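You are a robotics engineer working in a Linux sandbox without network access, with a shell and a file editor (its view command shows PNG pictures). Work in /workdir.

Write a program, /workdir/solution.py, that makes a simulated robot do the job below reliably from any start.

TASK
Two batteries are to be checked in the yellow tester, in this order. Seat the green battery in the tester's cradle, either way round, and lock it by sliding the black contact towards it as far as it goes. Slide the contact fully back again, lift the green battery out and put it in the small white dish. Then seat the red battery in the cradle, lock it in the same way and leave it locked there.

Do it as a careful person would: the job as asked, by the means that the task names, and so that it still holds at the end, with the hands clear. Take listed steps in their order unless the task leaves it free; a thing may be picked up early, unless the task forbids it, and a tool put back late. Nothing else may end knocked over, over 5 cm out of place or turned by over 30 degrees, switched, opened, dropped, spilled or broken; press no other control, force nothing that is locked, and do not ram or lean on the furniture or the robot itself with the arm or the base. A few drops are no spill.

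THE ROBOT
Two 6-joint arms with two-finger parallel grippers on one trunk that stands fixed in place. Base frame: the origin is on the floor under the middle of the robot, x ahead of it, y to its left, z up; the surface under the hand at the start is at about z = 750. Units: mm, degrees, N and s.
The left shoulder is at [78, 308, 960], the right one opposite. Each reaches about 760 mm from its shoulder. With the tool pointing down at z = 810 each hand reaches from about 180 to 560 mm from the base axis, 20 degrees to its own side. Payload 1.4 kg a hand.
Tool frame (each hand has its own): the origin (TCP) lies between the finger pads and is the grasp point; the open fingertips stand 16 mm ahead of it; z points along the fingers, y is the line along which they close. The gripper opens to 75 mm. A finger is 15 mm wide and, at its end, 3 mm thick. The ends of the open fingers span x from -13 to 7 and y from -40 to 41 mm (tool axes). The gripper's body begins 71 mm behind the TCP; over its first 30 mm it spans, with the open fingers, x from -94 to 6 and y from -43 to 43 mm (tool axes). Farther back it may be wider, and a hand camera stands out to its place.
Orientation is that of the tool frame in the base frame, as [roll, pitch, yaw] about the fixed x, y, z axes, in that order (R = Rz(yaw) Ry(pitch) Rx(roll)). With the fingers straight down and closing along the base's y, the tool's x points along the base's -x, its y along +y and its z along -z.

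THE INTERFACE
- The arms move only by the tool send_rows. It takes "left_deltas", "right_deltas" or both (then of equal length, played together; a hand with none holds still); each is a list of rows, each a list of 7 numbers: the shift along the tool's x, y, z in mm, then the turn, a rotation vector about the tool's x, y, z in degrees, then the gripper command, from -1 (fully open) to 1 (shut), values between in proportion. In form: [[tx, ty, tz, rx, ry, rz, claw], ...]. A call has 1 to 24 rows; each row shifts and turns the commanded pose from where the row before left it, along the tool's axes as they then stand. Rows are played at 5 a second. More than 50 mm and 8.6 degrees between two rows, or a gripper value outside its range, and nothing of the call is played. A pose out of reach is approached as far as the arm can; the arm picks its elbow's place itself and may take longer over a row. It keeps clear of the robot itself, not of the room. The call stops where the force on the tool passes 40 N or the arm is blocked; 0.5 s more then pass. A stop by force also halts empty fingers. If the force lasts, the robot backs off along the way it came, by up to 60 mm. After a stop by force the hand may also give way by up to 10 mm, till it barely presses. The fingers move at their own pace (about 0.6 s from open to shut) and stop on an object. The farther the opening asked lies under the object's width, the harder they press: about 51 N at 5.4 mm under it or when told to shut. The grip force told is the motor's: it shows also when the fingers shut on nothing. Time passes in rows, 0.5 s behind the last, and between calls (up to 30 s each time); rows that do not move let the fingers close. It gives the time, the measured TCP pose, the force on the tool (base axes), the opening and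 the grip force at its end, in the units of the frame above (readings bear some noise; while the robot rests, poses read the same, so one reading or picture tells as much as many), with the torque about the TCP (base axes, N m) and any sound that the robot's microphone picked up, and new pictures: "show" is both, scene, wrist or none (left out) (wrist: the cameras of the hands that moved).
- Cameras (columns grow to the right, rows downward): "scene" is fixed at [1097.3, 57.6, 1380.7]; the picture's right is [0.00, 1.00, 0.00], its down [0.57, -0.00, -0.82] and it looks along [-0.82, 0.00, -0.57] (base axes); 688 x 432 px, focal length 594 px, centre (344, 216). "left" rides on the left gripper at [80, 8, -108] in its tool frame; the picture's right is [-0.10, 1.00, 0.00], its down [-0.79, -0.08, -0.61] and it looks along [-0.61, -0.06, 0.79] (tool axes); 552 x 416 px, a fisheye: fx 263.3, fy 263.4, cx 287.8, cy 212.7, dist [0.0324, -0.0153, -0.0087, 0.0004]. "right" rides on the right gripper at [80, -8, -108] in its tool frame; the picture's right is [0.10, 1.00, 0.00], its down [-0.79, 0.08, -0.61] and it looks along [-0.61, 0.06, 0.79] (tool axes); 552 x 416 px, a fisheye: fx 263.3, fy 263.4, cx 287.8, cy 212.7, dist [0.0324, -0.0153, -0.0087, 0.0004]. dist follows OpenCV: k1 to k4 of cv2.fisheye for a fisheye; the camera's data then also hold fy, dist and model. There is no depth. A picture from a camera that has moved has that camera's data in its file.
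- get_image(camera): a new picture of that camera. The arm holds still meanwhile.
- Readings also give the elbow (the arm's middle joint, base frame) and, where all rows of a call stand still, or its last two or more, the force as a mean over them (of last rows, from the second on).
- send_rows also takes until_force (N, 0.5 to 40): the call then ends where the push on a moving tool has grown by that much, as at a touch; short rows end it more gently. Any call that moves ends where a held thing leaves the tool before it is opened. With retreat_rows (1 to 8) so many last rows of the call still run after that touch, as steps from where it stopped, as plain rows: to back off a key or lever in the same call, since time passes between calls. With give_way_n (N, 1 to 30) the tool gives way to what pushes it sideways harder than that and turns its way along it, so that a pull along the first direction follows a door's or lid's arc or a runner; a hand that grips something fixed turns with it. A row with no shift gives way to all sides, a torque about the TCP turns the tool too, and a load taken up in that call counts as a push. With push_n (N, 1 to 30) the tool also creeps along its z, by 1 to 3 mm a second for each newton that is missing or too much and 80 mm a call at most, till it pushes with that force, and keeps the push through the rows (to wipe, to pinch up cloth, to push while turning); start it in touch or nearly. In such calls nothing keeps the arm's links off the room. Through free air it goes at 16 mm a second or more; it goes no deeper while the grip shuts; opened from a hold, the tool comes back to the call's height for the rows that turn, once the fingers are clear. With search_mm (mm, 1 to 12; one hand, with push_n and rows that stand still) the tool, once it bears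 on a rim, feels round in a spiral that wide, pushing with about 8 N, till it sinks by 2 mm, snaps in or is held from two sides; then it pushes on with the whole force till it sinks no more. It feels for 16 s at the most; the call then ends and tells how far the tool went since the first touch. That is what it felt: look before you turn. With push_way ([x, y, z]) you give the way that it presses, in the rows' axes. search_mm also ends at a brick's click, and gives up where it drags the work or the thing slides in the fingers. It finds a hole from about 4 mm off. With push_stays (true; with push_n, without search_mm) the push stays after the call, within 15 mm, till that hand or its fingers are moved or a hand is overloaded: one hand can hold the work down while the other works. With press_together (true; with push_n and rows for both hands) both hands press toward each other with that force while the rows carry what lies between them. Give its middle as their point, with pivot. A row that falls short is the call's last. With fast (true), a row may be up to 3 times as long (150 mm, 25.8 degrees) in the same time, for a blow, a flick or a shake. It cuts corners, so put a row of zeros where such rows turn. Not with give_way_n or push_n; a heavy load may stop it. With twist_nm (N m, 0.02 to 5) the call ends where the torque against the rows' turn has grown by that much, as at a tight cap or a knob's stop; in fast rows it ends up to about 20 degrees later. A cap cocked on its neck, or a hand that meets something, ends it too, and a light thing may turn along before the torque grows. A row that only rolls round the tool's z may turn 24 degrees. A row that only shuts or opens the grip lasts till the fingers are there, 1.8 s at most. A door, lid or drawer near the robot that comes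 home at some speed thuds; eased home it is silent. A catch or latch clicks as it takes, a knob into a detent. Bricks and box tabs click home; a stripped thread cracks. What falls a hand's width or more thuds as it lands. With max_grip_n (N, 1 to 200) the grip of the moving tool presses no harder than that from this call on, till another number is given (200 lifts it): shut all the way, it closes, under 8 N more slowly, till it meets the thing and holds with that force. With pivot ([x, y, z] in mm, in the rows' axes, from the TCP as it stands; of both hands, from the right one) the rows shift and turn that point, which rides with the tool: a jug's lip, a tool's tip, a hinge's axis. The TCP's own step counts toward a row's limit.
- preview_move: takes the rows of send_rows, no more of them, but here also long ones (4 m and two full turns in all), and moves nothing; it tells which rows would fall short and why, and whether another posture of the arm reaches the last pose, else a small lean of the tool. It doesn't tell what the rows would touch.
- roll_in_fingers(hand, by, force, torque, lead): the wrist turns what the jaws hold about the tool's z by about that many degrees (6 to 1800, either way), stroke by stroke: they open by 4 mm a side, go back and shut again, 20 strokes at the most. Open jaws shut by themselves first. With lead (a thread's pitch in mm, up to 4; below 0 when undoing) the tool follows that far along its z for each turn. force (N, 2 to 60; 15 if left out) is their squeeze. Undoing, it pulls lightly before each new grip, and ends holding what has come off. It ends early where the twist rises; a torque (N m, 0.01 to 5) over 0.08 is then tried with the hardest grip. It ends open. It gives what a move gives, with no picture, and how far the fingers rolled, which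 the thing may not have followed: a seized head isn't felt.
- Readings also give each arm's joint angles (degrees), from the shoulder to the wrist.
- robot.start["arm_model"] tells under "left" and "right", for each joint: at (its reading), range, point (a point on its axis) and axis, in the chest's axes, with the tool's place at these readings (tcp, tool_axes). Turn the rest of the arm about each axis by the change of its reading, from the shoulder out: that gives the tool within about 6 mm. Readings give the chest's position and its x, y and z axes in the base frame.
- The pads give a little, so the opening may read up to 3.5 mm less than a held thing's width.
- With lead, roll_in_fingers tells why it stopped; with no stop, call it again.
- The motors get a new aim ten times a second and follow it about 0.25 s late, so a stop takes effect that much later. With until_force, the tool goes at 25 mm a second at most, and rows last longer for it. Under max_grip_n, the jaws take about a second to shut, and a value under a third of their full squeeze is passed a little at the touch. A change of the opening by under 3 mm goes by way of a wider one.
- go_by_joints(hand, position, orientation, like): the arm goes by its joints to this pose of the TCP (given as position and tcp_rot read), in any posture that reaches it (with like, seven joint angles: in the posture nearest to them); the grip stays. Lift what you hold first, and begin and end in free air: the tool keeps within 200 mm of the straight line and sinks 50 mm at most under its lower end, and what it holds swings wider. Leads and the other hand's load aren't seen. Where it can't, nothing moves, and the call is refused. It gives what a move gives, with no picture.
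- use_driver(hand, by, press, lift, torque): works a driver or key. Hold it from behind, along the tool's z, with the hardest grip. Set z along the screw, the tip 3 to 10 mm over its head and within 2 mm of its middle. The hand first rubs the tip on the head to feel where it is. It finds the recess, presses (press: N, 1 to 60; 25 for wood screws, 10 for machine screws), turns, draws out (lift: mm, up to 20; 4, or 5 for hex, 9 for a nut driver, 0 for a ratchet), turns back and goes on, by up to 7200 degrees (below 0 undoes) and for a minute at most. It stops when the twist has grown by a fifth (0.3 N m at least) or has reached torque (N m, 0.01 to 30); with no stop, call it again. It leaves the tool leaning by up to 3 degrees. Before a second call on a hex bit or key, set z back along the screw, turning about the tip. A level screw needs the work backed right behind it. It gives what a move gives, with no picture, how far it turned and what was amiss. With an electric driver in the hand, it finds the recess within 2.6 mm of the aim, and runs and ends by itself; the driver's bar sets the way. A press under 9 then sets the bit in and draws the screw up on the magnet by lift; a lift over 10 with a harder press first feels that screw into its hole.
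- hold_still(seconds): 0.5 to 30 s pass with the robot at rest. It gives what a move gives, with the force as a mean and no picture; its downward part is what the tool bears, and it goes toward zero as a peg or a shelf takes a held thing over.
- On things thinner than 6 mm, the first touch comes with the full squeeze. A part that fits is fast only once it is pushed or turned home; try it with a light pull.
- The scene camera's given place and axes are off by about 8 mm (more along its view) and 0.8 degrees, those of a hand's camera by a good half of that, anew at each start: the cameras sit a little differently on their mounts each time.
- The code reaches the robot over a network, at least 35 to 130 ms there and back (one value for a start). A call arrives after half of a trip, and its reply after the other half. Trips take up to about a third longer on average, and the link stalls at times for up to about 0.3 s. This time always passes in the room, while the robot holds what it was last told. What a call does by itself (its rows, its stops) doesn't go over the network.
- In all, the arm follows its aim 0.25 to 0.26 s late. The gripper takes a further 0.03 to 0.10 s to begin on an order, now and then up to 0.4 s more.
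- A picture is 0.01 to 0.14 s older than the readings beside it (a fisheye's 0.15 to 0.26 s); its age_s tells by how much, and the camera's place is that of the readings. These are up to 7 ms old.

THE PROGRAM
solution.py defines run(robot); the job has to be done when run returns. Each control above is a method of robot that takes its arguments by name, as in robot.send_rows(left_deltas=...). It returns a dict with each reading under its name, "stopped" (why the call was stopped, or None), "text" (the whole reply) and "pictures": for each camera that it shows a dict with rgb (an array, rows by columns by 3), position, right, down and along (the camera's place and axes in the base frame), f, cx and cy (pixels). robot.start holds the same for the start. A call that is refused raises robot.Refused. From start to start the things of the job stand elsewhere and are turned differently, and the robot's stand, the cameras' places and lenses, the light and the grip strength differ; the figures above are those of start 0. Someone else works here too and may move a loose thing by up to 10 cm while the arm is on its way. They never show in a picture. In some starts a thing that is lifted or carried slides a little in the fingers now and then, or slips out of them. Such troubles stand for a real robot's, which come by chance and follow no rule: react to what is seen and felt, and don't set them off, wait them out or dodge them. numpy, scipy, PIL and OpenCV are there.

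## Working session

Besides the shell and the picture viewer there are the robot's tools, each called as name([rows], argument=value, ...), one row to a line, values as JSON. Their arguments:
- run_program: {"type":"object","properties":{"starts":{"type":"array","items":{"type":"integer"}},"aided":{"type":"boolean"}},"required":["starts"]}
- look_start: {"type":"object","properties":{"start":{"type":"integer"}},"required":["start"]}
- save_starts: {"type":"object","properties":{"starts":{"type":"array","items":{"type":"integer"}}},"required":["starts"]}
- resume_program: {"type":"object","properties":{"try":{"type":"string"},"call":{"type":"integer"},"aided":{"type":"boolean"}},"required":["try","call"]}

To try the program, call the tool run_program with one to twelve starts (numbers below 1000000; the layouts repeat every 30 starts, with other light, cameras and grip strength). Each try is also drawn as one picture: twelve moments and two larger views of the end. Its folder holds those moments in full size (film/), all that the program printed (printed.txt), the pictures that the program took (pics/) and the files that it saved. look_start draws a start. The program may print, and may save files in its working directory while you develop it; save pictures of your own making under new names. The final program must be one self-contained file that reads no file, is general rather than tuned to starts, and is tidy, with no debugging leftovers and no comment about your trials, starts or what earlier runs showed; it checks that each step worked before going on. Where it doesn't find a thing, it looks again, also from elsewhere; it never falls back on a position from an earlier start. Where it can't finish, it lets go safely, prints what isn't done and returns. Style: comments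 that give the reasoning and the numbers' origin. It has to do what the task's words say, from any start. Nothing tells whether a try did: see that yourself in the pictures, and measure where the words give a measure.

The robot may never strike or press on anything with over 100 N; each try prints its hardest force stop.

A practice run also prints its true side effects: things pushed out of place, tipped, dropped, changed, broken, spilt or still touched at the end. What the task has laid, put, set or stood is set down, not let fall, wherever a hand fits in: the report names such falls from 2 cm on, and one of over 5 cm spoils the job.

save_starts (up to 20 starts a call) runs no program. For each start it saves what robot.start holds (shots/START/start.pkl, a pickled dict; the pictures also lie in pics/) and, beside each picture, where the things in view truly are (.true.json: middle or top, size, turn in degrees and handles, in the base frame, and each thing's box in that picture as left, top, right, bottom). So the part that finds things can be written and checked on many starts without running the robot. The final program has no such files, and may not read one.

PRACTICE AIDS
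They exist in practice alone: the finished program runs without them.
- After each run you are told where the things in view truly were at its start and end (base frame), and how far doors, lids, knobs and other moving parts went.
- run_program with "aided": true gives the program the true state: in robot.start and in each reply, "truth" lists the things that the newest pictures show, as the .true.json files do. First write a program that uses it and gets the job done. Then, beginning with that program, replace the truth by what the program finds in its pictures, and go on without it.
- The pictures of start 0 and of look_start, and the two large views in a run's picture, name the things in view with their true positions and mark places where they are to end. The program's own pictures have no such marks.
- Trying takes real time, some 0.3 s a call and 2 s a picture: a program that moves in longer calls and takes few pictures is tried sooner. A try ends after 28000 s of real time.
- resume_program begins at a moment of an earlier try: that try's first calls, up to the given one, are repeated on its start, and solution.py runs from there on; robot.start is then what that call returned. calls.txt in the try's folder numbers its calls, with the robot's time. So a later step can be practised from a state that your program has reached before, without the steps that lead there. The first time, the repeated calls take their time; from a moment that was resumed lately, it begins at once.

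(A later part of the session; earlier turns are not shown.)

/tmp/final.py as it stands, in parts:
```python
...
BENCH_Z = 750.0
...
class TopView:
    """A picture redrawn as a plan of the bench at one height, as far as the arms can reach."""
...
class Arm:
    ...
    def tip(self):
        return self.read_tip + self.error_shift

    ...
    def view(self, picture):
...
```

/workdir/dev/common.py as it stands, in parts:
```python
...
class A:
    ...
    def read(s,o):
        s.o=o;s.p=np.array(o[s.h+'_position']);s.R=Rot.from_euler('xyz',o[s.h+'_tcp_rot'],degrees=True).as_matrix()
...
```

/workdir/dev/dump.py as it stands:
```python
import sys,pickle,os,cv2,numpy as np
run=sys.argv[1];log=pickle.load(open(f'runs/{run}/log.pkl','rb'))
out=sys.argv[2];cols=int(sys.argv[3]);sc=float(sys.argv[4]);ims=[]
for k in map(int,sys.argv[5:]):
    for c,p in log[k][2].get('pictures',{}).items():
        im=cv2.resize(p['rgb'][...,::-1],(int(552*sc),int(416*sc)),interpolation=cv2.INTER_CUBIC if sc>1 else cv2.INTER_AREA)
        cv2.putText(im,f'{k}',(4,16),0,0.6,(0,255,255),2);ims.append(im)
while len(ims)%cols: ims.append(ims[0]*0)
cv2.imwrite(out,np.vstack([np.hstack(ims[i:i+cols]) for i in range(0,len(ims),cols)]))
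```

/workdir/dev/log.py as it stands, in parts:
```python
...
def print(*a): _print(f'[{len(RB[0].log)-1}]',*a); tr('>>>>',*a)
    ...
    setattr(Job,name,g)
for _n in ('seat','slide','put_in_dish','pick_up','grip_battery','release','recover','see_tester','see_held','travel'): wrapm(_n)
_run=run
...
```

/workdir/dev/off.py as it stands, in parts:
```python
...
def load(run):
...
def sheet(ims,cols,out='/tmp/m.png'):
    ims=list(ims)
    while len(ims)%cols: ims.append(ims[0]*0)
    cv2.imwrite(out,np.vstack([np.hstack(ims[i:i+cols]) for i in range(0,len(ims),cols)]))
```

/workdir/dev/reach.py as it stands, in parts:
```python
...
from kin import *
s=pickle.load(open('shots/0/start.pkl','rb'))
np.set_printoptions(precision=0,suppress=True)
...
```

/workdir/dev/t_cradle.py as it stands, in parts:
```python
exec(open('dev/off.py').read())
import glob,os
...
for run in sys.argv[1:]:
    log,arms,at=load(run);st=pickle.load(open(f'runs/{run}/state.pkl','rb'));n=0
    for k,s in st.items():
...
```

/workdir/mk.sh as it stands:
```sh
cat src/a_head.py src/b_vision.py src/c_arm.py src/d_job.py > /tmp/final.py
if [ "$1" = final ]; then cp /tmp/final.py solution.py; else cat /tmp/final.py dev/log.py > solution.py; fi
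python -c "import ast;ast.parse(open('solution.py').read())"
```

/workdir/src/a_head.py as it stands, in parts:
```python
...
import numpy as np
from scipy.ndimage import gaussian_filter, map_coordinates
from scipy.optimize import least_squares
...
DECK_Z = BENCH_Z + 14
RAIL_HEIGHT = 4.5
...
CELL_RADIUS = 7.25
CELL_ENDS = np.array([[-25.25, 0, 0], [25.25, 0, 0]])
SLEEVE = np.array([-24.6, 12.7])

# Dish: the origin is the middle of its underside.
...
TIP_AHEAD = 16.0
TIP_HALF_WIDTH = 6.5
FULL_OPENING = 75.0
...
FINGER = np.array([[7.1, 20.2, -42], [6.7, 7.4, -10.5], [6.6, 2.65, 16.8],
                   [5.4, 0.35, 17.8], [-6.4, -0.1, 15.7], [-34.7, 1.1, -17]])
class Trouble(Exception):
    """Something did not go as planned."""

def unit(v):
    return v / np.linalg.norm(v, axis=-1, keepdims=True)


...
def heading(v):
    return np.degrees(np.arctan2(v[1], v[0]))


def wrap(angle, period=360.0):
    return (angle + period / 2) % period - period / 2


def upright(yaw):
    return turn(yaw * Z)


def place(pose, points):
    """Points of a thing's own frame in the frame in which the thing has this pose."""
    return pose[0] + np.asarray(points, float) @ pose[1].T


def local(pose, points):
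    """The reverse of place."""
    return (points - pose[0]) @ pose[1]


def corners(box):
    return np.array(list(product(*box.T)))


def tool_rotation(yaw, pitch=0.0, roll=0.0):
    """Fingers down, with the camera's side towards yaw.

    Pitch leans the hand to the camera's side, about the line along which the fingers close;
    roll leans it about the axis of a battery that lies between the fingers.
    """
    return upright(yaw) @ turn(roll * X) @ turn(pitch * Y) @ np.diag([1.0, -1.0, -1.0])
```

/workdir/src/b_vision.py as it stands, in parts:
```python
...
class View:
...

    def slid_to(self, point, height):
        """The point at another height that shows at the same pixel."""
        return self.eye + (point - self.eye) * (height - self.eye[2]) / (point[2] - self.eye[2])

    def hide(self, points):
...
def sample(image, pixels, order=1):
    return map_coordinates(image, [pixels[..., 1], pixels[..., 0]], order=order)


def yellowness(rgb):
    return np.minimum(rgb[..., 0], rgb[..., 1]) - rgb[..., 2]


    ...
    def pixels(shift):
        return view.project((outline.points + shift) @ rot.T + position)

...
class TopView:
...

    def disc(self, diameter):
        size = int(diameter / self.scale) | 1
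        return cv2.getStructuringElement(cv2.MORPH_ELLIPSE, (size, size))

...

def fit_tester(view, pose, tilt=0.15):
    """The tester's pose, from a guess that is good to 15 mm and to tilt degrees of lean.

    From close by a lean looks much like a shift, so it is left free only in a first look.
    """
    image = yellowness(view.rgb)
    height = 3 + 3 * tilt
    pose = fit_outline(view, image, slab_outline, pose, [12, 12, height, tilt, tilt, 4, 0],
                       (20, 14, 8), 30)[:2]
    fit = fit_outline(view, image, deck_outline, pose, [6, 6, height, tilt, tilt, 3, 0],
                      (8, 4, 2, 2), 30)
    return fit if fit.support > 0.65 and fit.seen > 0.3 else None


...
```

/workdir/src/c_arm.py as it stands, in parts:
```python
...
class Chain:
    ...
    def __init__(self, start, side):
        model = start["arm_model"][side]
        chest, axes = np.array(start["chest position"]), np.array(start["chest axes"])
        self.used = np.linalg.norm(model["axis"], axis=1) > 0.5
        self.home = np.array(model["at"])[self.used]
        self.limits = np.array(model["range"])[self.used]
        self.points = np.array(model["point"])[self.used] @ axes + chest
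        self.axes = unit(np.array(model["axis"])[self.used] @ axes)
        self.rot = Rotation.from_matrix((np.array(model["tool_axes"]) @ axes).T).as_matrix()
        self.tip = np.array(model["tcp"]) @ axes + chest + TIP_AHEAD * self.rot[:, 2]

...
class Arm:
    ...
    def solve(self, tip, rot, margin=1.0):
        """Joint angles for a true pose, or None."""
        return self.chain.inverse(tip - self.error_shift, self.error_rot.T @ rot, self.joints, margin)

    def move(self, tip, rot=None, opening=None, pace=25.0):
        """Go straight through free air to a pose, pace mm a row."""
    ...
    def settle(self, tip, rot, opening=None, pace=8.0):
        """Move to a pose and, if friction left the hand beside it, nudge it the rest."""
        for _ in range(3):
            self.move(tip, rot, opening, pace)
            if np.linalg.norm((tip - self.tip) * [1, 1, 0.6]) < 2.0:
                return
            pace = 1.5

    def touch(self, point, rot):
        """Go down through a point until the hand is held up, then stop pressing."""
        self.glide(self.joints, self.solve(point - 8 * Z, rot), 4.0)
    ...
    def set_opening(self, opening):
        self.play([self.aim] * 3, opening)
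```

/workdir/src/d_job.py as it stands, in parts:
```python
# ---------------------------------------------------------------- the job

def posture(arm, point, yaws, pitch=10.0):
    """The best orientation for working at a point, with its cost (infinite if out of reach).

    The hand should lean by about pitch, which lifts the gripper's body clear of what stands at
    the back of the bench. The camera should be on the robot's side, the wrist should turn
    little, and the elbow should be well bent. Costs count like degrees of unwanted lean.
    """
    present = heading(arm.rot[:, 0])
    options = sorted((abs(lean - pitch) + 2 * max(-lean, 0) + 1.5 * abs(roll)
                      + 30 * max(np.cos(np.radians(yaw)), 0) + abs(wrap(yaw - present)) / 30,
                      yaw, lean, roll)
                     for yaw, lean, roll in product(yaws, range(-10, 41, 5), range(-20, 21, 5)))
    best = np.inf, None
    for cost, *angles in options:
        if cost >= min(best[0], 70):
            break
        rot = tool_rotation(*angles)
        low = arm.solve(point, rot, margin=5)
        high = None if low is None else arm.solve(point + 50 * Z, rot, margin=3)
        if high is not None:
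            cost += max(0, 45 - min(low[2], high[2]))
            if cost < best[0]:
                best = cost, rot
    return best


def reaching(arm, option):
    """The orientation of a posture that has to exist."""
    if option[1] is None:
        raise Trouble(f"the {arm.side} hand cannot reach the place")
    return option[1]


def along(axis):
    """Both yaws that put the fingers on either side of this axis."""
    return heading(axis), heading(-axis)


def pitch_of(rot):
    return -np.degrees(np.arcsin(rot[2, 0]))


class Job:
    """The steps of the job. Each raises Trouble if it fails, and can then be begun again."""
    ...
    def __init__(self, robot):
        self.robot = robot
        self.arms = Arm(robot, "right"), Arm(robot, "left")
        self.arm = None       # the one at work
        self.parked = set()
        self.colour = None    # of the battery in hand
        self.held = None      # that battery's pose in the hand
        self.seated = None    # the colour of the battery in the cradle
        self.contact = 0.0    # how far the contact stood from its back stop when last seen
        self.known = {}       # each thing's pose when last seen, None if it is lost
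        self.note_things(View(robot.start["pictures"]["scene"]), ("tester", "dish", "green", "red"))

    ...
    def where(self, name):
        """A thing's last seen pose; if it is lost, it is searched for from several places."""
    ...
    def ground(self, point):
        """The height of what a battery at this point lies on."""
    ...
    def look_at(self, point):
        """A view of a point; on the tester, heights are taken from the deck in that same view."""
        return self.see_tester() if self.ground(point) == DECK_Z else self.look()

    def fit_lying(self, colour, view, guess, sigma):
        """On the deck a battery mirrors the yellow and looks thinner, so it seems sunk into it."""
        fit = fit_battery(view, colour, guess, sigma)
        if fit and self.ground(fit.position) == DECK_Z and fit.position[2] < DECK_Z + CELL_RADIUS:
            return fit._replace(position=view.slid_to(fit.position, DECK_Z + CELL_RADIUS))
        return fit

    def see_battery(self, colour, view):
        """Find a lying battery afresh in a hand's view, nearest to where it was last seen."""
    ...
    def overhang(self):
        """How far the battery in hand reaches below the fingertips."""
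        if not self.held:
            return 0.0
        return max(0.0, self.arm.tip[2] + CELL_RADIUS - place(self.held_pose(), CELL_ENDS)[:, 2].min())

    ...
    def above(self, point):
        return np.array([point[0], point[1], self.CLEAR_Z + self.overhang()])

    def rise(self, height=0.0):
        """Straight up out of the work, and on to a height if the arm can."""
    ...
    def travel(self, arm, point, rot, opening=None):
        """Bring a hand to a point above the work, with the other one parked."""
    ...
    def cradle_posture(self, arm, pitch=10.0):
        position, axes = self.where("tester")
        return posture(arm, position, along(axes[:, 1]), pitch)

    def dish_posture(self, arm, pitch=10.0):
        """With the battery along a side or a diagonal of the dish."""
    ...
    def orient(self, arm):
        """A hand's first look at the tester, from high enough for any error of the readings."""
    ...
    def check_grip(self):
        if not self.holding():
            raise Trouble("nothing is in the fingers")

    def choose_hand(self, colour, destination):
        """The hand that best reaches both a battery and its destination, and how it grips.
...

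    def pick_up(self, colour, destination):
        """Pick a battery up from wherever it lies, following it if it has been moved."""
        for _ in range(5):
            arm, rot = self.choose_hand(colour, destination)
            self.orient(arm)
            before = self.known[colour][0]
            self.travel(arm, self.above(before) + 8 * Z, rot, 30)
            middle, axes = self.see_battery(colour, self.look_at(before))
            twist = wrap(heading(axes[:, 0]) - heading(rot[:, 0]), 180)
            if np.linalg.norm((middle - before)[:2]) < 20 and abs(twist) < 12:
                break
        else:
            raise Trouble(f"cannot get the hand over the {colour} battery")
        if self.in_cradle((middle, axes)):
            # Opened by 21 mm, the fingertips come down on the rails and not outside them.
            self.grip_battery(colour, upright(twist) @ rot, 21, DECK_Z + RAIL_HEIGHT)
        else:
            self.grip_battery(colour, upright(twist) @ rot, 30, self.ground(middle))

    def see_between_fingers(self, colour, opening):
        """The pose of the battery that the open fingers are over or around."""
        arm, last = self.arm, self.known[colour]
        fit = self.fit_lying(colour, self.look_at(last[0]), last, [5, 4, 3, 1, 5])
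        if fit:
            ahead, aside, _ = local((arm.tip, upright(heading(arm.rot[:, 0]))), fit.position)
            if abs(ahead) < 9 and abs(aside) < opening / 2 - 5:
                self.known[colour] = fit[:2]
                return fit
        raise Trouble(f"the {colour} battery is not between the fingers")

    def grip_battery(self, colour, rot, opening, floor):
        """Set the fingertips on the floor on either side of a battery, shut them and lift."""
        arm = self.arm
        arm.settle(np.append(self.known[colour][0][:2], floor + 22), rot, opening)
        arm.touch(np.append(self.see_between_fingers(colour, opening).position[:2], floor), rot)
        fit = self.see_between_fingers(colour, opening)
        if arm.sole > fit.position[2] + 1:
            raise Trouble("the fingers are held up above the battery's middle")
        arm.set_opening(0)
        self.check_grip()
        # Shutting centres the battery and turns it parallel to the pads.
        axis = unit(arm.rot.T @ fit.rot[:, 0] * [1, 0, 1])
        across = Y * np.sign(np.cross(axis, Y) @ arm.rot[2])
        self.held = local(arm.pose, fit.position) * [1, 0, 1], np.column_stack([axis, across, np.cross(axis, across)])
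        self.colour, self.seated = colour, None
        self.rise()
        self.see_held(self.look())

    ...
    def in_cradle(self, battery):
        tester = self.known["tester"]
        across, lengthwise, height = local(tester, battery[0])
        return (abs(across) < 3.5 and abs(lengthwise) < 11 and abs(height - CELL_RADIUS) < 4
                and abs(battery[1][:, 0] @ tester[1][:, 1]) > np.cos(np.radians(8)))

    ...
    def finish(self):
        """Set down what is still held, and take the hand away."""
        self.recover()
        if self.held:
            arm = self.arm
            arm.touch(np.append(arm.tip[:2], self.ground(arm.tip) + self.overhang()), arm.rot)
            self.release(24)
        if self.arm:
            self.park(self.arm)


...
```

```bash
cd /workdir && awk '$1<=24' runs/010_start20/trace.txt | cut -c1-140; python - <<'E'
import pickle
log=pickle.load(open('runs/010_start20/log.pkl','rb'))
print([k for k,l in enumerate(log) if l[0]=='get_image'][:14])
E
python dev/dump.py 010_start20 /tmp/m.png 3 1.1 7 9 12 14 16 23; awk '$1>=30 && $1<=44' runs/010_start15/trace.txt | cut -c1-140
```

```text
  0 fit_tester [431.2  47.3 766.4] yaw -0.1 dip 0.8 sup 0.98 seen 1.0
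  0 fit_tester [458.9  41.  765.5] yaw 179.7 dip -1.1 sup 0.69 seen 1.0
  0 find_dish (array([ 496., -230.,  750.]), 75)
  0 battery_patches [array([500. , 198.9, 757.2])]
  0 battery_patches [array([422.8, -86.2, 757.2])]
  0 == seat ['green']
  0 == pick_up ['green']
  1     r to [ 300. -420.  900.] err [ 0.2  0.2 -1.8] rot [-0.2  0.5  0.3] w 75.0 t 7.5 
  3     l to [429.3  46.9 864. ] err [ 0.8  0.7 -1.2] rot [0.2 0.3 0.1] w 75.0 t 14.2 
  3   posture yaw 90 pitch 10 roll 0 q [ 36.  43.  68.  64.  82. -54.]
  5 fit_tester [418.2  43.4 766.1] yaw 1.3 dip -0.6 sup 0.97 seen 1.0
  5 fit_tester [446.4  38.  766.9] yaw -178.7 dip 0.8 sup 0.71 seen 1.0
  5   tip in T [12.9  1.8 96.6] err -2.21 [1.2 0.6 0. ]
  6     l to [500.  198.9 805.6] err [-3.  -0.7 -3.5] rot [-0.   0.5  0. ] w 30.4 t 19.8 
  6   posture yaw -167 pitch 10 roll 0 q [12. 45. 77. 48. 93. 25.]
  7 battery_patches [array([489.4, 204.4, 771.2])]
  7 fit_battery [500.9 207.9 754.8] yaw 14.0 dip 0.3 sup 0.87 seen 1.0
  7 cap_first (array([500.9, 207.9, 754.8]), 14)
  7 == grip_battery ['green', 30, 750.0]
  8     l to [500.9 207.9 772. ] err [-0.4 -0.3  0.2] rot [ 0.1  0.2 -0.3] w 30.4 t 22.1 
  9 fit_battery None
  9 >>>> seat and lock the green battery: the green battery is not between the fingers
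  9 == recover []
 11     l to [499.1 207.8 797.6] err [ 0.7  0.3 -0.7] rot [0.  0.  0.1] w 30.4 t 24.9 
 11 == seat ['green']
 11 == pick_up ['green']
 12     l to [500.9 207.9 805.6] err [-0.1  0.2 -0.8] rot [ 0.1  0.1 -0. ] w 30.4 t 26.0 
 12   posture yaw -166 pitch 10 roll 0 q [11. 45. 77. 48. 93. 25.]
 13 battery_patches [array([533.4, 282.1, 771.2])]
 13 fit_battery [545.2 295.6 756.6] yaw 104.0 dip 0.1 sup 0.91 seen 0.96
 13 cap_first (array([548.1, 284.1, 756.7]), -76)
 15     l to [548.1 284.1 805.6] err [-0. -0. -0.] rot [0.1 0.  0.2] w 30.4 t 33.0 
 15   posture yaw 104 pitch 10 roll 0 q [  3.  55.  58.  63.  79. -73.]
 16 battery_patches [array([544.1, 297.4, 771.2])]
 16 fit_battery [543.8 296.9 753.2] yaw 105.0 dip -0.7 sup 0.98 seen 1.0
 16 cap_first (array([546.8, 285.4, 753. ]), -75)
 16 == grip_battery ['green', 30, 750.0]
 17     l to [546.8 285.4 772. ] err [ 2.9 -0.6 18. ] rot [-0.2 -0.8  0.3] w 30.2 t 35.5 
 18     l to [546.8 285.4 772. ] err [ 2.4 -0.7 17.3] rot [-0.1 -1.2  0.1] w 30.2 t 39.5 
 19     l to [546.8 285.4 772. ] err [ 2.6 -0.6 17.3] rot [-0.  -1.1 -0. ] w 30.2 t 43.6 
 20 fit_battery [546.9 285.8 752. ] yaw -75.2 dip 1.0 sup 0.96 seen 1.0
 21     l to [546.8 285.8 742. ] err [ 3.3 -0.7 44.7] rot [ 0.2 -1.4  0.2] w 29.9 t 47.8 
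 23 fit_battery [547.3 285.6 752.6] yaw -75.0 dip 1.0 sup 0.96 seen 1.0
 23 >>>> seat and lock the green battery: the fingers are held up above the battery's middle
 23 == recover []
[4, 5, 7, 9, 13, 16, 20, 23, 28, 32, 35, 40, 44, 47]
 30     l to [468.9  53.1 840. ] err [-0.8  1.3  1.1] rot [-0.   0.2  0.3] w 22.1 t 46.9 
 31     l to [300. 420. 900.] err [1.7 0.1 0.6] rot [ 0.  -0.1  0. ] w 22.1 t 52.2 
 33     r to [475.1  50.  864. ] err [ 0.6 -1.  -0. ] rot [-0.1  0.1 -0.1] w 75.1 t 59.0 
 33   posture yaw -88 pitch 35 roll 0 q [ 34.  51.  56.  52.  61. -53.]
 35 fit_tester [477.6  62.6 762.6] yaw 1.1 dip 0.6 sup 0.71 seen 0.98
 35 fit_tester None
 35   tip in T [ -3.2 -24.1  99.4] err -0.6 [ 6.1 -0.5  0. ]
 36     r to [478.9  48.3 797.6] err [2.9 0.9 2.8] rot [ 0.2 -0.1 -0.3] w 30.6 t 61.9 
 36   posture yaw -89 pitch 35 roll 0 q [ 35.  60.  53.  50.  66. -52.]
 37 fit_tester None
 37 >>>> seat and lock the green battery: cannot see the tester
 37 == recover []
 38 == slide [16.0]
 39     r to [482.2  49.4 870. ] err [-0.3 -0.3 -3.8] rot [-0.2  0.2  0.2] w 30.6 t 64.8 
 40 fit_tester [481.5  69.7 767.6] yaw 0.7 dip 5.8 sup 0.71 seen 0.94
 40 fit_tester None
 41     r to [481.6  48.6 797.6] err [ 0.1 -1.5  0.2] rot [-0.  0.  0.] w 30.6 t 67.9 
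 41   posture yaw -86 pitch 30 roll -5 q [ 37.  58.  57.  48.  73. -52.]
 42 fit_tester None
 42 fit_tester [475.9  60.  763.8] yaw 0.4 dip -2.2 sup 0.91 seen 0.84
 42 fit_tester None
 42   tip in T [  7.1 -10.1  34.7] err 0.26 [ 1.3  1.7 -0.1]
 43     r to [474.8  32.2 797.6] err [-1.6 -0.8 -2.7] rot [-0.5  0.3  0.2] w 30.6 t 69.4 
 43   posture yaw -89 pitch 25 roll 0 q [ 36.  57.  59.  49.  72. -53.]
 44 fit_tester [476.7  54.4 766.6] yaw 0.2 dip 0.0 sup 0.93 seen 0.87
 44   tip in T [ -3.6 -22.9  28.3] err -2.27 [ 1.1  1.7 -0.1]
 44 slider_travel 0.53
```

View /tmp/m.png

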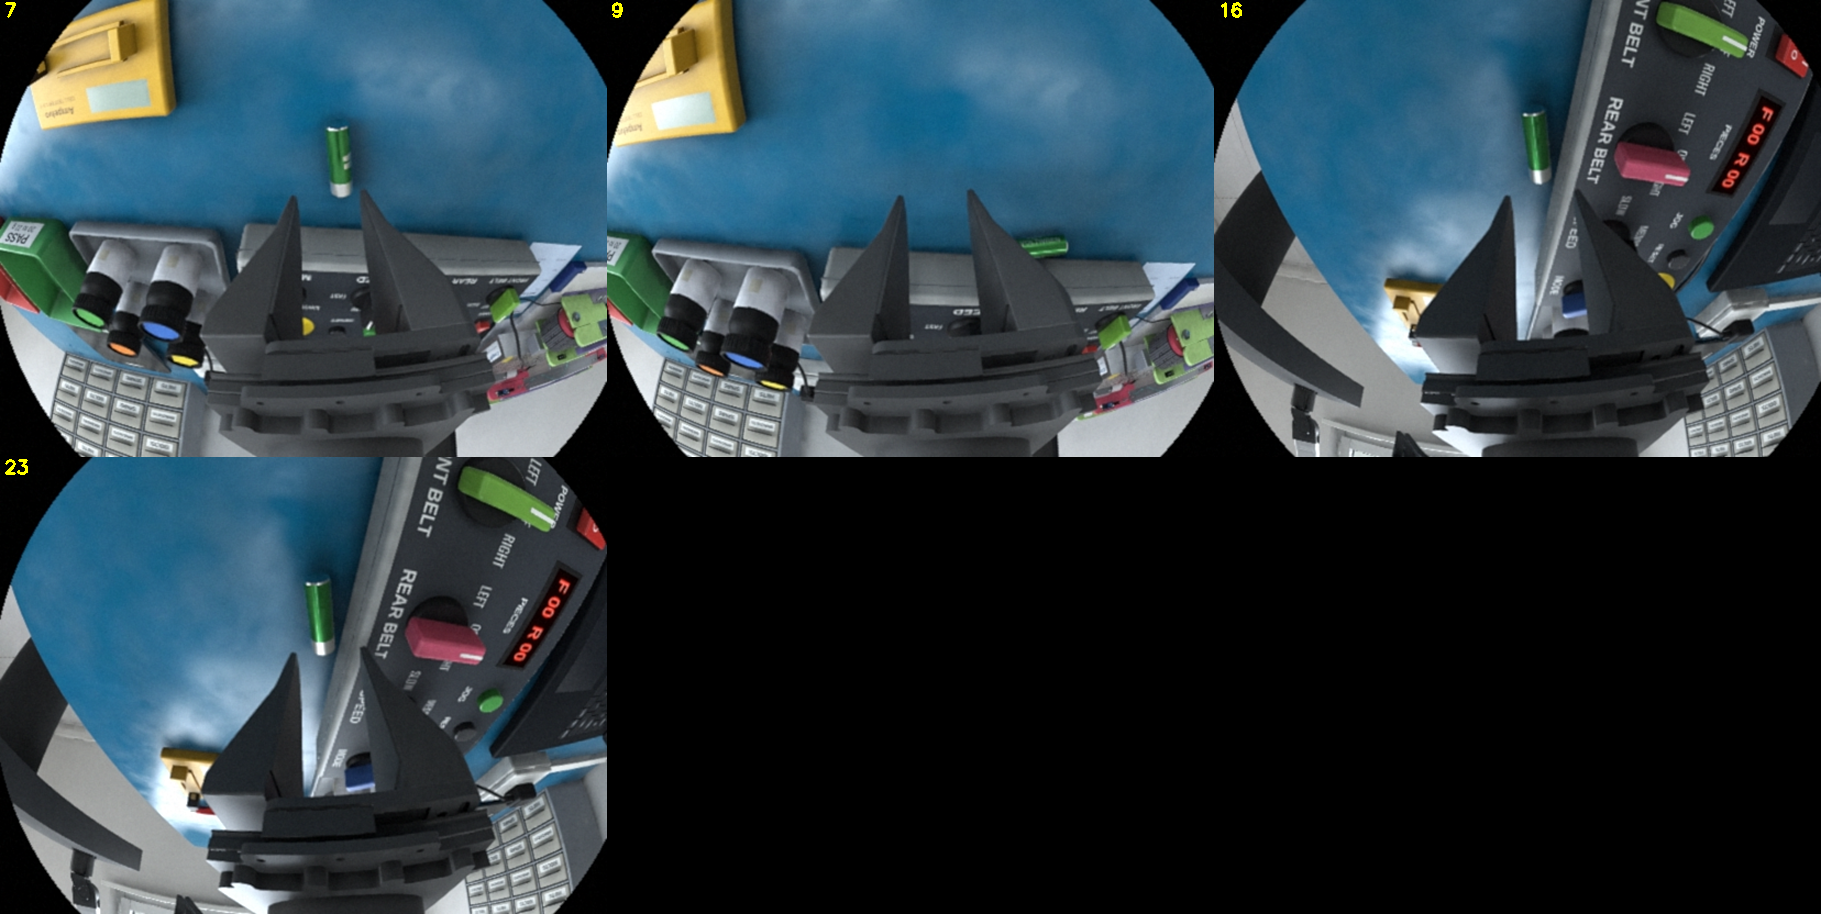

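```bash
cd /workdir && cat > dev/t_free.py <<'E'
exec(open('dev/off.py').read())
import glob,os,re
def benchness(rgb):
    r,g,b=np.moveaxis(rgb,-1,0)
    return ((b>1.12*r+10)&(g>1.06*r+4))|(rgb.min(axis=-1)>225)
ims=[]
for run,k in [a.split(':') for a in sys.argv[1:]]:
    log,arms,at=load(run);st=pickle.load(open(f'runs/{run}/state.pkl','rb'));k=int(k)
    a,pic=at(k);a.error_shift,a.error_rot,a.mount=st[k]['arms'][a.side]
    top=TopView(a.view(pic),BENCH_Z,1.0)
    c=((a.tip[:2]-top.CORNER)).astype(int);R=110
    cut=lambda m:np.pad(m,[(R,R),(R,R)]+[(0,0)]*(m.ndim-2))[c[0]:c[0]+2*R,c[1]:c[1]+2*R]
    im=cut(top.rgb[...,::-1]).astype(np.uint8);m=cut(np.where(top.clear,benchness(top.rgb)*255,100)).astype(np.uint8)
    ims.append(np.vstack([im,np.dstack([m]*3)]))
    if run=='010_start20':
        col=~benchness(top.rgb)&top.clear
        print(k,[(y,int(np.argmax(col[395:,y+600])+565)) for y in range(220,340,20)], [(x,top.rgb[x-170,930].astype(int).tolist()) for x in range(556,600,6)])
sheet(ims,8)
E
args="010_start20:7 010_start20:13 010_start20:16 010_start20:20"; for r in 010_start15 010_start16 010_start18 010_start19 010_start21 010_start23 010_start24 010_start26 010_start27 010_start29 009_start3 009_start13; do k=$(grep -m1 '== grip_battery' runs/$r/trace.txt | awk '{print $1}'); args="$args $r:$k"; done; python dev/t_free.py $args; python dev/dump.py 010_start15 /tmp/m2.png 3 1.0 35 37 40
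```

```text
7 [(220, 567), (240, 580), (260, 638), (280, 566), (300, 565), (320, 565)] [(556, [12, 48, 64]), (562, [30, 49, 60]), (568, [68, 74, 77]), (574, [72, 78, 80]), (580, [77, 84, 87]), (586, [81, 88, 91]), (592, [81, 88, 93]), (598, [84, 91, 95])]
13 [(220, 568), (240, 568), (260, 609), (280, 665), (300, 565), (320, 565)] [(556, [14, 50, 69]), (562, [15, 38, 51]), (568, [65, 71, 73]), (574, [68, 73, 76]), (580, [73, 80, 82]), (586, [75, 79, 82]), (592, [78, 84, 85]), (598, [80, 86, 88])]
16 [(220, 567), (240, 565), (260, 565), (280, 565), (300, 565), (320, 565)] [(556, [10, 47, 65]), (562, [61, 73, 80]), (568, [76, 84, 89]), (574, [128, 134, 136]), (580, [48, 53, 58]), (586, [47, 53, 56]), (592, [44, 47, 52]), (598, [41, 43, 49])]
20 [(220, 566), (240, 565), (260, 565), (280, 565), (300, 565), (320, 565)] [(556, [13, 51, 72]), (562, [65, 76, 83]), (568, [73, 82, 88]), (574, [126, 134, 135]), (580, [48, 53, 57]), (586, [47, 51, 57]), (592, [48, 52, 57]), (598, [43, 46, 51])]
```

View /tmp/m.png

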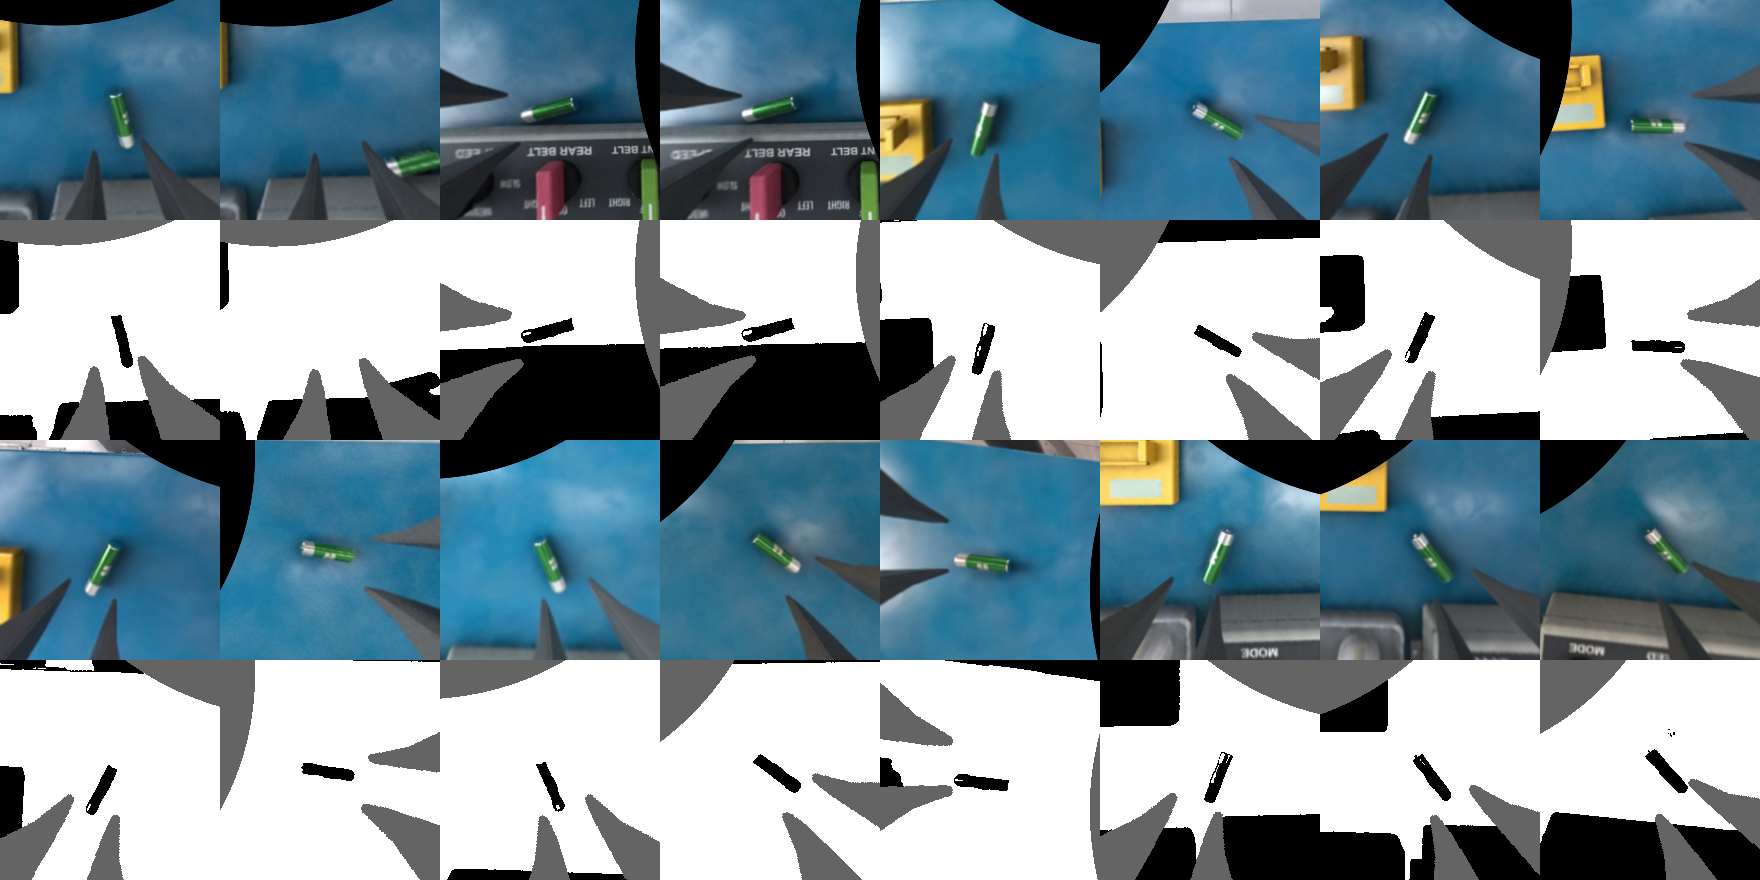

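View /tmp/m2.png

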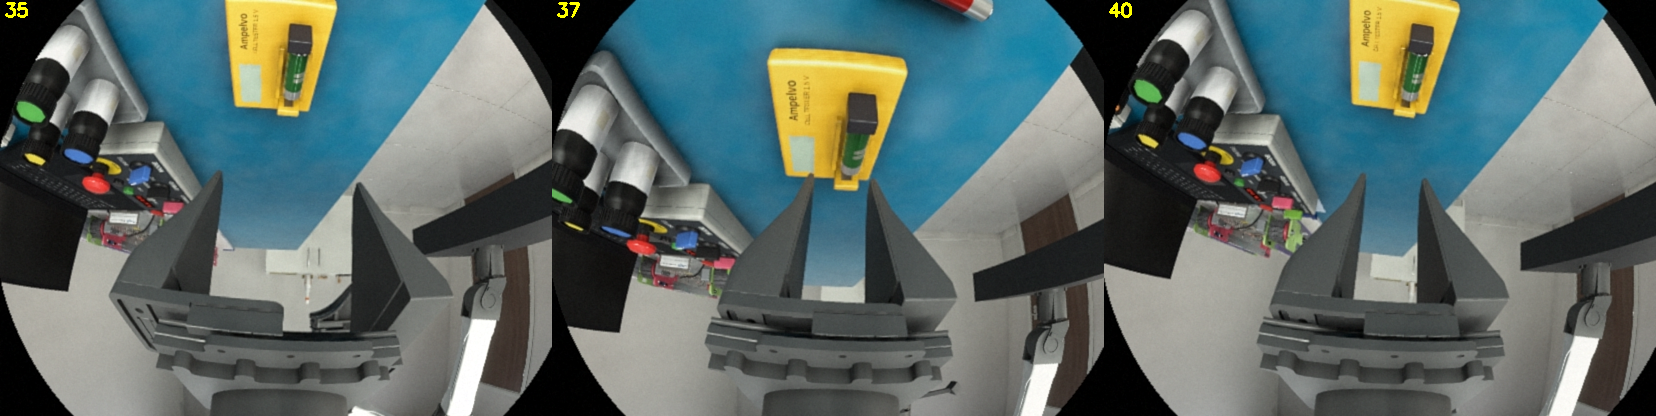

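```bash
cd /workdir && python - <<'E'
import pickle
s=pickle.load(open('shots/0/start.pkl','rb'));print(s['arm_model']['left']['range'])
p='src/a_head.py';s=open(p).read()
s=s.replace("import gaussian_filter, map_coordinates","import distance_transform_edt, gaussian_filter, map_coordinates")
s=s.replace('''CELL_ENDS = np.array([[-25.25, 0, 0], [25.25, 0, 0]])
''','''CELL_ENDS = np.array([[-25.25, 0, 0], [25.25, 0, 0]])
CELL = CELL_ENDS + CELL_RADIUS * np.array([[0, -1, -1], [0, 1, 1]])
''')
s=s.replace('''def tool_rotation(''','''def hand_points(opening):
    """Points on the outside of the fingers and the camera, in tool axes from the fingertips."""
    points = list(corners(np.array([[60, -25, -145], [100, 25, -110]])))
    for back, side in product(range(0, 88, 5), (-1, 1)):
        # A finger grows thicker at its flat face and tapers to an edge at the far side.
        thick = np.interp(back, TIP_AHEAD - FINGER[2::-1, 2], FINGER[2::-1, 1])
        long = TIP_HALF_WIDTH + 0.87 * back
        for x, y in ((TIP_HALF_WIDTH, 0), (TIP_HALF_WIDTH, thick), (-long / 2, thick / 2 + 1), (-long, 2)):
            points.append([x, side * (opening / 2 + y), -back])
    return np.array(points)


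def tool_rotation(''')
open(p,'w').write(s)

p='src/b_vision.py';s=open(p).read()
s=s.replace('''    def slid_to(self, point, height):
        """The point at another height that shows at the same pixel."""
        return self.eye + (point - self.eye) * (height - self.eye[2]) / (point[2] - self.eye[2])
''','''    def slid_to(self, points, height):
        """The points at another height that show at the same pixels."""
        return self.eye + (points - self.eye) * (height - self.eye[2]) / (points[..., 2:] - self.eye[2])
''')
s=s.replace('''    def disc(self, diameter):''','''    def cell(self, points):
        return (points[..., :2] - self.CORNER)[..., ::-1] / self.scale

    def disc(self, diameter):''')
s=s.replace('''def fit_tester(view, pose''','''class Surroundings:
    """The room around a lying battery: all in a hand's view that is not blue bench is in the way.

    Tester and dish are low. Anything else counts as 65 mm high, like the knobs and bins at the
    back of the bench. Snags are places where a fingertip has been held up before.
    """

    def __init__(self, view, battery, floor, dish, snags):
        self.floor = floor
        self.top = top = TopView(view, BENCH_Z, 1.5)
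        self.places = top.point(np.moveaxis(np.indices(top.clear.shape)[::-1], 0, -1))
        r, g, b = np.moveaxis(top.rgb, -1, 0)
        glare = top.rgb.min(axis=-1) > 225
        near_dish = self.distance(dish[0]) < 70 if dish else np.zeros_like(glare)
        bare = (b > 1.12 * r + 10) & (g > 1.06 * r + 4) | glare & ~near_dish
        # 0 is bare, 1 low and 2 high; what the hand hides is like the nearest place in sight.
        kind = np.where(bare, 0, np.where(near_dish | (yellowness(top.rgb) > 0.25 * r), 1, 2)).astype(np.uint8)
        shadow = top.cell(view.slid_to(place(battery, corners(1.1 * CELL)), BENCH_Z))
        cv2.fillConvexPoly(kind, cv2.convexHull(np.round(shadow).astype(np.int32)), 0)
        kind = kind[tuple(distance_transform_edt(~top.clear, return_distances=False, return_indices=True))]
        kind = cv2.morphologyEx(kind, cv2.MORPH_OPEN, top.disc(8))
        for snag in snags:
            kind[self.distance(snag) < 4] = 2
        self.to_any, self.to_high = (self.signed_distance(kind >= least) for least in (1, 2))

    def distance(self, point):
        return np.linalg.norm((self.places - point)[..., :2], axis=-1)

    def signed_distance(self, mask):
        return self.top.scale * (distance_transform_edt(~mask) - distance_transform_edt(mask))

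    def room(self, points):
        """The least gap, sideways, between these points and anything as high as they are."""
        cells = self.top.cell(points)
        low = (points[:, 2] < DECK_Z + 4) & (self.floor == BENCH_Z)
        gaps = np.where(low, sample(self.to_any, cells), sample(self.to_high, cells))
        return gaps[points[:, 2] < BENCH_Z + 65].min()

    def open_place(self, near):
        """A place on the bench, not far off, with room for the whole hand."""
        score = np.minimum(self.to_any, 60) - 0.4 * self.distance(near)
        return self.places[np.unravel_index(score.argmax(), score.shape)]


def fit_tester(view, pose''')
open(p,'w').write(s)

p='src/c_arm.py';s=open(p).read()
s=s.replace('''            self.move(tip, rot, opening, pace)
            if np.linalg.norm((tip - self.tip) * [1, 1, 0.6]) < 2.0:
                return
''','''            self.move(tip, rot, opening, pace)
            miss = np.linalg.norm((tip - self.tip) * [1, 1, 0.6])
            if miss < 2.0:
                return
            if miss > 7.0:
                raise HeldUp(f"the {self.side} hand is held up")
''')
open(p,'w').write(s)
p='src/a_head.py';s=open(p).read()
s=s.replace('''def unit(v):''','''class HeldUp(Trouble):
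    """The hand has met something on its way down."""


def unit(v):''')
open(p,'w').write(s)

p='src/d_job.py';s=open(p).read()
old=s[:s.index('def reaching')]
new='''# ---------------------------------------------------------------- the job

def posture(arm, point, yaws, pitch=10.0, penalty=lambda rot: 0):
    """The best orientation for working at a point, with its cost (infinite if out of reach).

    The hand should lean by about pitch, which lifts the gripper's body clear of what stands at
    the back of the bench. The camera should be on the robot's side, the wrist should turn
    little, and the elbow should be well bent. Costs count like degrees of unwanted lean.
    """
    present = heading(arm.rot[:, 0])
    options = []
    for yaw, lean, roll in product(yaws, range(-10, 41, 5), range(-20, 21, 5)):
        cost = (abs(lean - pitch) + 2 * max(-lean, 0) + 1.5 * abs(roll)
                + 30 * max(np.cos(np.radians(yaw)), 0) + abs(wrap(yaw - present)) / 30)
        if cost < 70:
            rot = tool_rotation(yaw, lean, roll)
            options.append((cost + penalty(rot), rot))
    best = np.inf, None
    for cost, rot in sorted(options, key=cost_of):
        if cost >= best[0]:
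            break
        low = arm.solve(point, rot, margin=5)
        high = None if low is None else arm.solve(point + 50 * Z, rot, margin=3)
        if high is not None:
            best = min(best, (cost + max(0, 45 - min(low[2], high[2])), rot), key=cost_of)
    return best


def cost_of(option):
    return option[0]


'''
s=s.replace(old,new)
s=s.replace('''            position, axes = self.where("tester")
            point = position + 100 * Z
            self.travel(arm, point, reaching(arm, posture(arm, point, along(axes[:, 1]))), FULL_OPENING)
''','''            rot = reaching(arm, self.cradle_posture(arm))
            point = self.known["tester"][0] - 100 * rot[:, 2] / -rot[2, 2]
            rot = reaching(arm, posture(arm, point, [heading(rot[:, 0])], pitch_of(rot)))
            self.travel(arm, point, rot, FULL_OPENING)
''')
old=s[s.index('    def pick_up(self'):s.index('        # Shutting centres')]
new='''    def pick_up(self, colour, destination):
        """Pick a battery up from wherever it lies, following it if it has been moved."""
        for _ in range(6):
            arm, rot = self.choose_hand(colour, destination)
            self.orient(arm)
            before = self.known[colour][0]
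            self.travel(arm, self.above(before) + 8 * Z, rot, 30)
            view = self.look_at(before)
            battery = middle, axes = self.see_battery(colour, view)
            twist = wrap(heading(axes[:, 0]) - heading(rot[:, 0]), 180)
            if np.linalg.norm((middle - before)[:2]) > 20 or abs(twist) > 12:
                continue
            rot, floor = upright(twist) @ rot, self.ground(middle)
            if self.in_cradle(battery):
                # Opened by 21 mm, the fingertips come down on the rails and not outside them.
                return self.grip_battery(colour, rot, 21, DECK_Z + RAIL_HEIGHT)
            around = Surroundings(view, battery, floor, self.known["dish"], self.snags)
            if around.room(place((at_height(middle, floor), rot), hand_points(30))) > 2:
                return self.grip_battery(colour, rot, 30, floor)
            self.pull_clear(colour, around)
        raise Trouble(f"cannot get the hand over the {colour} battery")

    def pull_clear(self, colour, around):
        """Move a battery out from beside something, by its sides or its ends, whichever fits."""
        arm, (middle, axes) = self.arm, self.known[colour]
        grips = [(axes[:, 0], 22, shift) for shift in (0, -8, 8, -16, 16)]
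        grips += [(axes[:, 1], 60, shift) for shift in (0, -2, 2)]
        options = []
        for way, opening, shift in grips:
            spot, hand = at_height(middle + shift * way, around.floor + 3), hand_points(opening)
            # The hand lands within some 2 mm of its aim, so 5 mm of room are enough.
            cost, rot = posture(arm, spot, along(way), 10,
                                lambda rot: 20 * max(0, 5 - around.room(place((spot, rot), hand))))
            options.append((cost + abs(shift) / 2 + opening / 3, rot, opening, shift * way))
        best = min(options, key=cost_of)
        rot, (opening, shift) = reaching(arm, best), best[2:]
        self.travel(arm, self.above(middle + shift) + 8 * Z, rot)
        self.see_battery(colour, self.look_at(middle))
        self.shut_on(colour, rot, opening, around.floor, shift)
        if not opening - 12 < arm.opening < opening - 5:
            raise Trouble("nothing is in the fingers")
        # Lifted just over the dish's rim and the tester's edge.
        carry = around.open_place(middle) - at_height(middle, BENCH_Z)
        start, height = arm.tip, arm.tip[2] - around.floor
        arm.move(start + 17 * Z, pace=8)
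        arm.move(start + 17 * Z + carry, pace=10)
        arm.touch(at_height(arm.tip, BENCH_Z + height), rot)
        self.known[colour] = at_height(arm.tip - shift, BENCH_Z + CELL_RADIUS), axes
        arm.set_opening(opening)
        self.rise()

    def shut_on(self, colour, rot, opening, floor, shift=0.0):
        """Set the fingertips on the floor on either side of a battery and shut them.

        shift leads from the battery's middle to the grip. Gives the battery's pose before.
        """
        arm = self.arm

        def see():
            last = self.known[colour]
            fit = self.fit_lying(colour, self.look_at(last[0]), last, [5, 4, 3, 1, 5])
            if fit:
                ahead, aside, _ = local((arm.tip, upright(heading(arm.rot[:, 0]))), fit.position + shift)
                if abs(ahead) < 9 and abs(aside) < min(opening / 2 - 5, 10):
                    self.known[colour] = fit[:2]
                    return fit
            raise Trouble(f"the {colour} battery is not between the fingers")

        try:
            arm.settle(at_height(self.known[colour][0] + shift, floor + 22), rot, opening)
            arm.touch(at_height(see().position + shift, floor), rot)
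            battery = see()
            if arm.sole > battery.position[2] + 1:
                raise HeldUp("the fingers are held up above the battery's middle")
        except HeldUp:
            self.snags += [place(arm.pose, side * opening / 2 * Y) for side in (-1, 1)]
            raise
        arm.set_opening(0)
        self.snags = []
        return battery

    def grip_battery(self, colour, rot, opening, floor):
        """Grip a battery by its sides and lift it."""
        arm = self.arm
        fit = self.shut_on(colour, rot, opening, floor)
        self.check_grip()
'''
s=s.replace(old,new)
s=s.replace('''        self.known = {} ''','''        self.snags = []       # where the fingertips were held up on their way to a battery
        self.known = {} ''')
s=s.replace("return np.array([point[0], point[1], self.CLEAR_Z + self.overhang()])","return at_height(point, self.CLEAR_Z + self.overhang())")
s=s.replace("arm.touch(np.append(arm.tip[:2], self.ground(arm.tip) + self.overhang()), arm.rot)","arm.touch(at_height(arm.tip, self.ground(arm.tip) + self.overhang()), arm.rot)")
open(p,'w').write(s)
p='src/a_head.py';s=open(p).read()
s=s.replace('''def place(pose, points):''','''def at_height(point, height):
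    return np.array([point[0], point[1], height])


def place(pose, points):''')
open(p,'w').write(s)
p='dev/log.py';s=open(p).read()
s=s.replace("'grip_battery',","'grip_battery','pull_clear','shut_on',")
open(p,'w').write(s)
E
sh mk.sh
cat > dev/t_room.py <<'E'
exec(open('dev/off.py').read()+open('src/d_job.py').read())
import re,time
ims=[];res=[]
for run in sys.argv[1:]:
    log,arms,at=load(run);st=pickle.load(open(f'runs/{run}/state.pkl','rb'))
    for l in open(f'runs/{run}/trace.txt'):
        m=re.match(r" *(\d+) == grip_battery \['(\w+)', 30, 750",l)
        if not m: continue
        k=int(m[1]);colour=m[2]
        if run=='010_start20' and k>20: continue
        a,pic=at(k);a.error_shift,a.error_rot,a.mount=st[k]['arms'][a.side]
        j=Job.__new__(Job);j.known=st[k]['known'];j.contact=0;j.arm=a;v=a.view(pic)
        b=j.see_battery(colour,v);t=time.time()
        S=Surroundings(v,b,BENCH_Z,j.known['dish'],[]);t=time.time()-t
        rot=upright(wrap(heading(b[1][:,0])-heading(a.rot[:,0]),180))@a.rot
        r=S.room(place((at_height(b[0],BENCH_Z),rot),hand_points(30)));res.append(round(r))
        if r<12:
            print(run,k,colour,round(r,1),'t',round(t,2),'open',S.open_place(b[0])-b[0])
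            c=S.top.cell(b[0]).astype(int);R=80
            im=S.top.rgb[...,::-1].astype(np.uint8).copy()
            im[np.abs(S.to_any)<1.6]=(0,255,255);im[np.abs(S.to_high)<1.6]=(0,0,255)
            P=place((at_height(b[0],BENCH_Z),rot),hand_points(30))
            for p in S.top.cell(P[P[:,2]<815]): im[int(p[1]),int(p[0])]=(255,0,255)
            ims.append(cv2.resize(np.pad(im,[(R,R),(R,R),(0,0)])[c[1]:c[1]+2*R,c[0]:c[0]+2*R],None,fx=2,fy=2))
print(sorted(res));sheet(ims,5)
E
python dev/t_room.py $(ls runs | grep -E '^(009|010)') 008_start2 008_start5 008_start6 008_start12
```

```text
[[-148.0, 173.0], [-88.0, 118.0], [0.0, 0.0], [2.0, 175.0], [-88.0, 88.0], [2.0, 178.0], [-118.0, 118.0]]
009_start11 7 green -4.5 t 0.18 open [14.7 38.1 -2.8]
009_start3 10 green 9.3 t 0.17 open [-5.6  6.7 -5.9]
009_start7 8 green 9.0 t 0.17 open [-0.4 -0.6 -3.2]
009_start8 89 red -11.9 t 0.16 open [32.7 -0.2 -5.9]
009_start9 97 red 9.4 t 0.21 open [18.3 -3.7 -8.7]
010_start16 98 red -1.7 t 0.17 open [20.9 -0.6 -8.7]
010_start18 92 red -5.3 t 0.16 open [29.   0.2 -8.5]
010_start20 16 green -15.0 t 0.15 open [-43.8  -0.4  -3. ]
010_start24 100 red -17.0 t 0.18 open [38.3  0.4 -8. ]
010_start26 101 red 4.4 t 0.25 open [24.5  0.1 -8.1]
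010_start29 7 green 0.7 t 0.26 open [-12.3   6.2  -7.3]
[-17, -15, -12, -5, -5, -2, 1, 4, 9, 9, 9, 15, 15, 16, 16, 19, 19, 20, 20, 23, 24, 25, 25, 28, 30, 30, 32, 33, 34, 35, 36, 36, 37, 38, 40, 43, 43, 43, 48, 54, 56, 59, 60, 62, 69, 73, 97]
```

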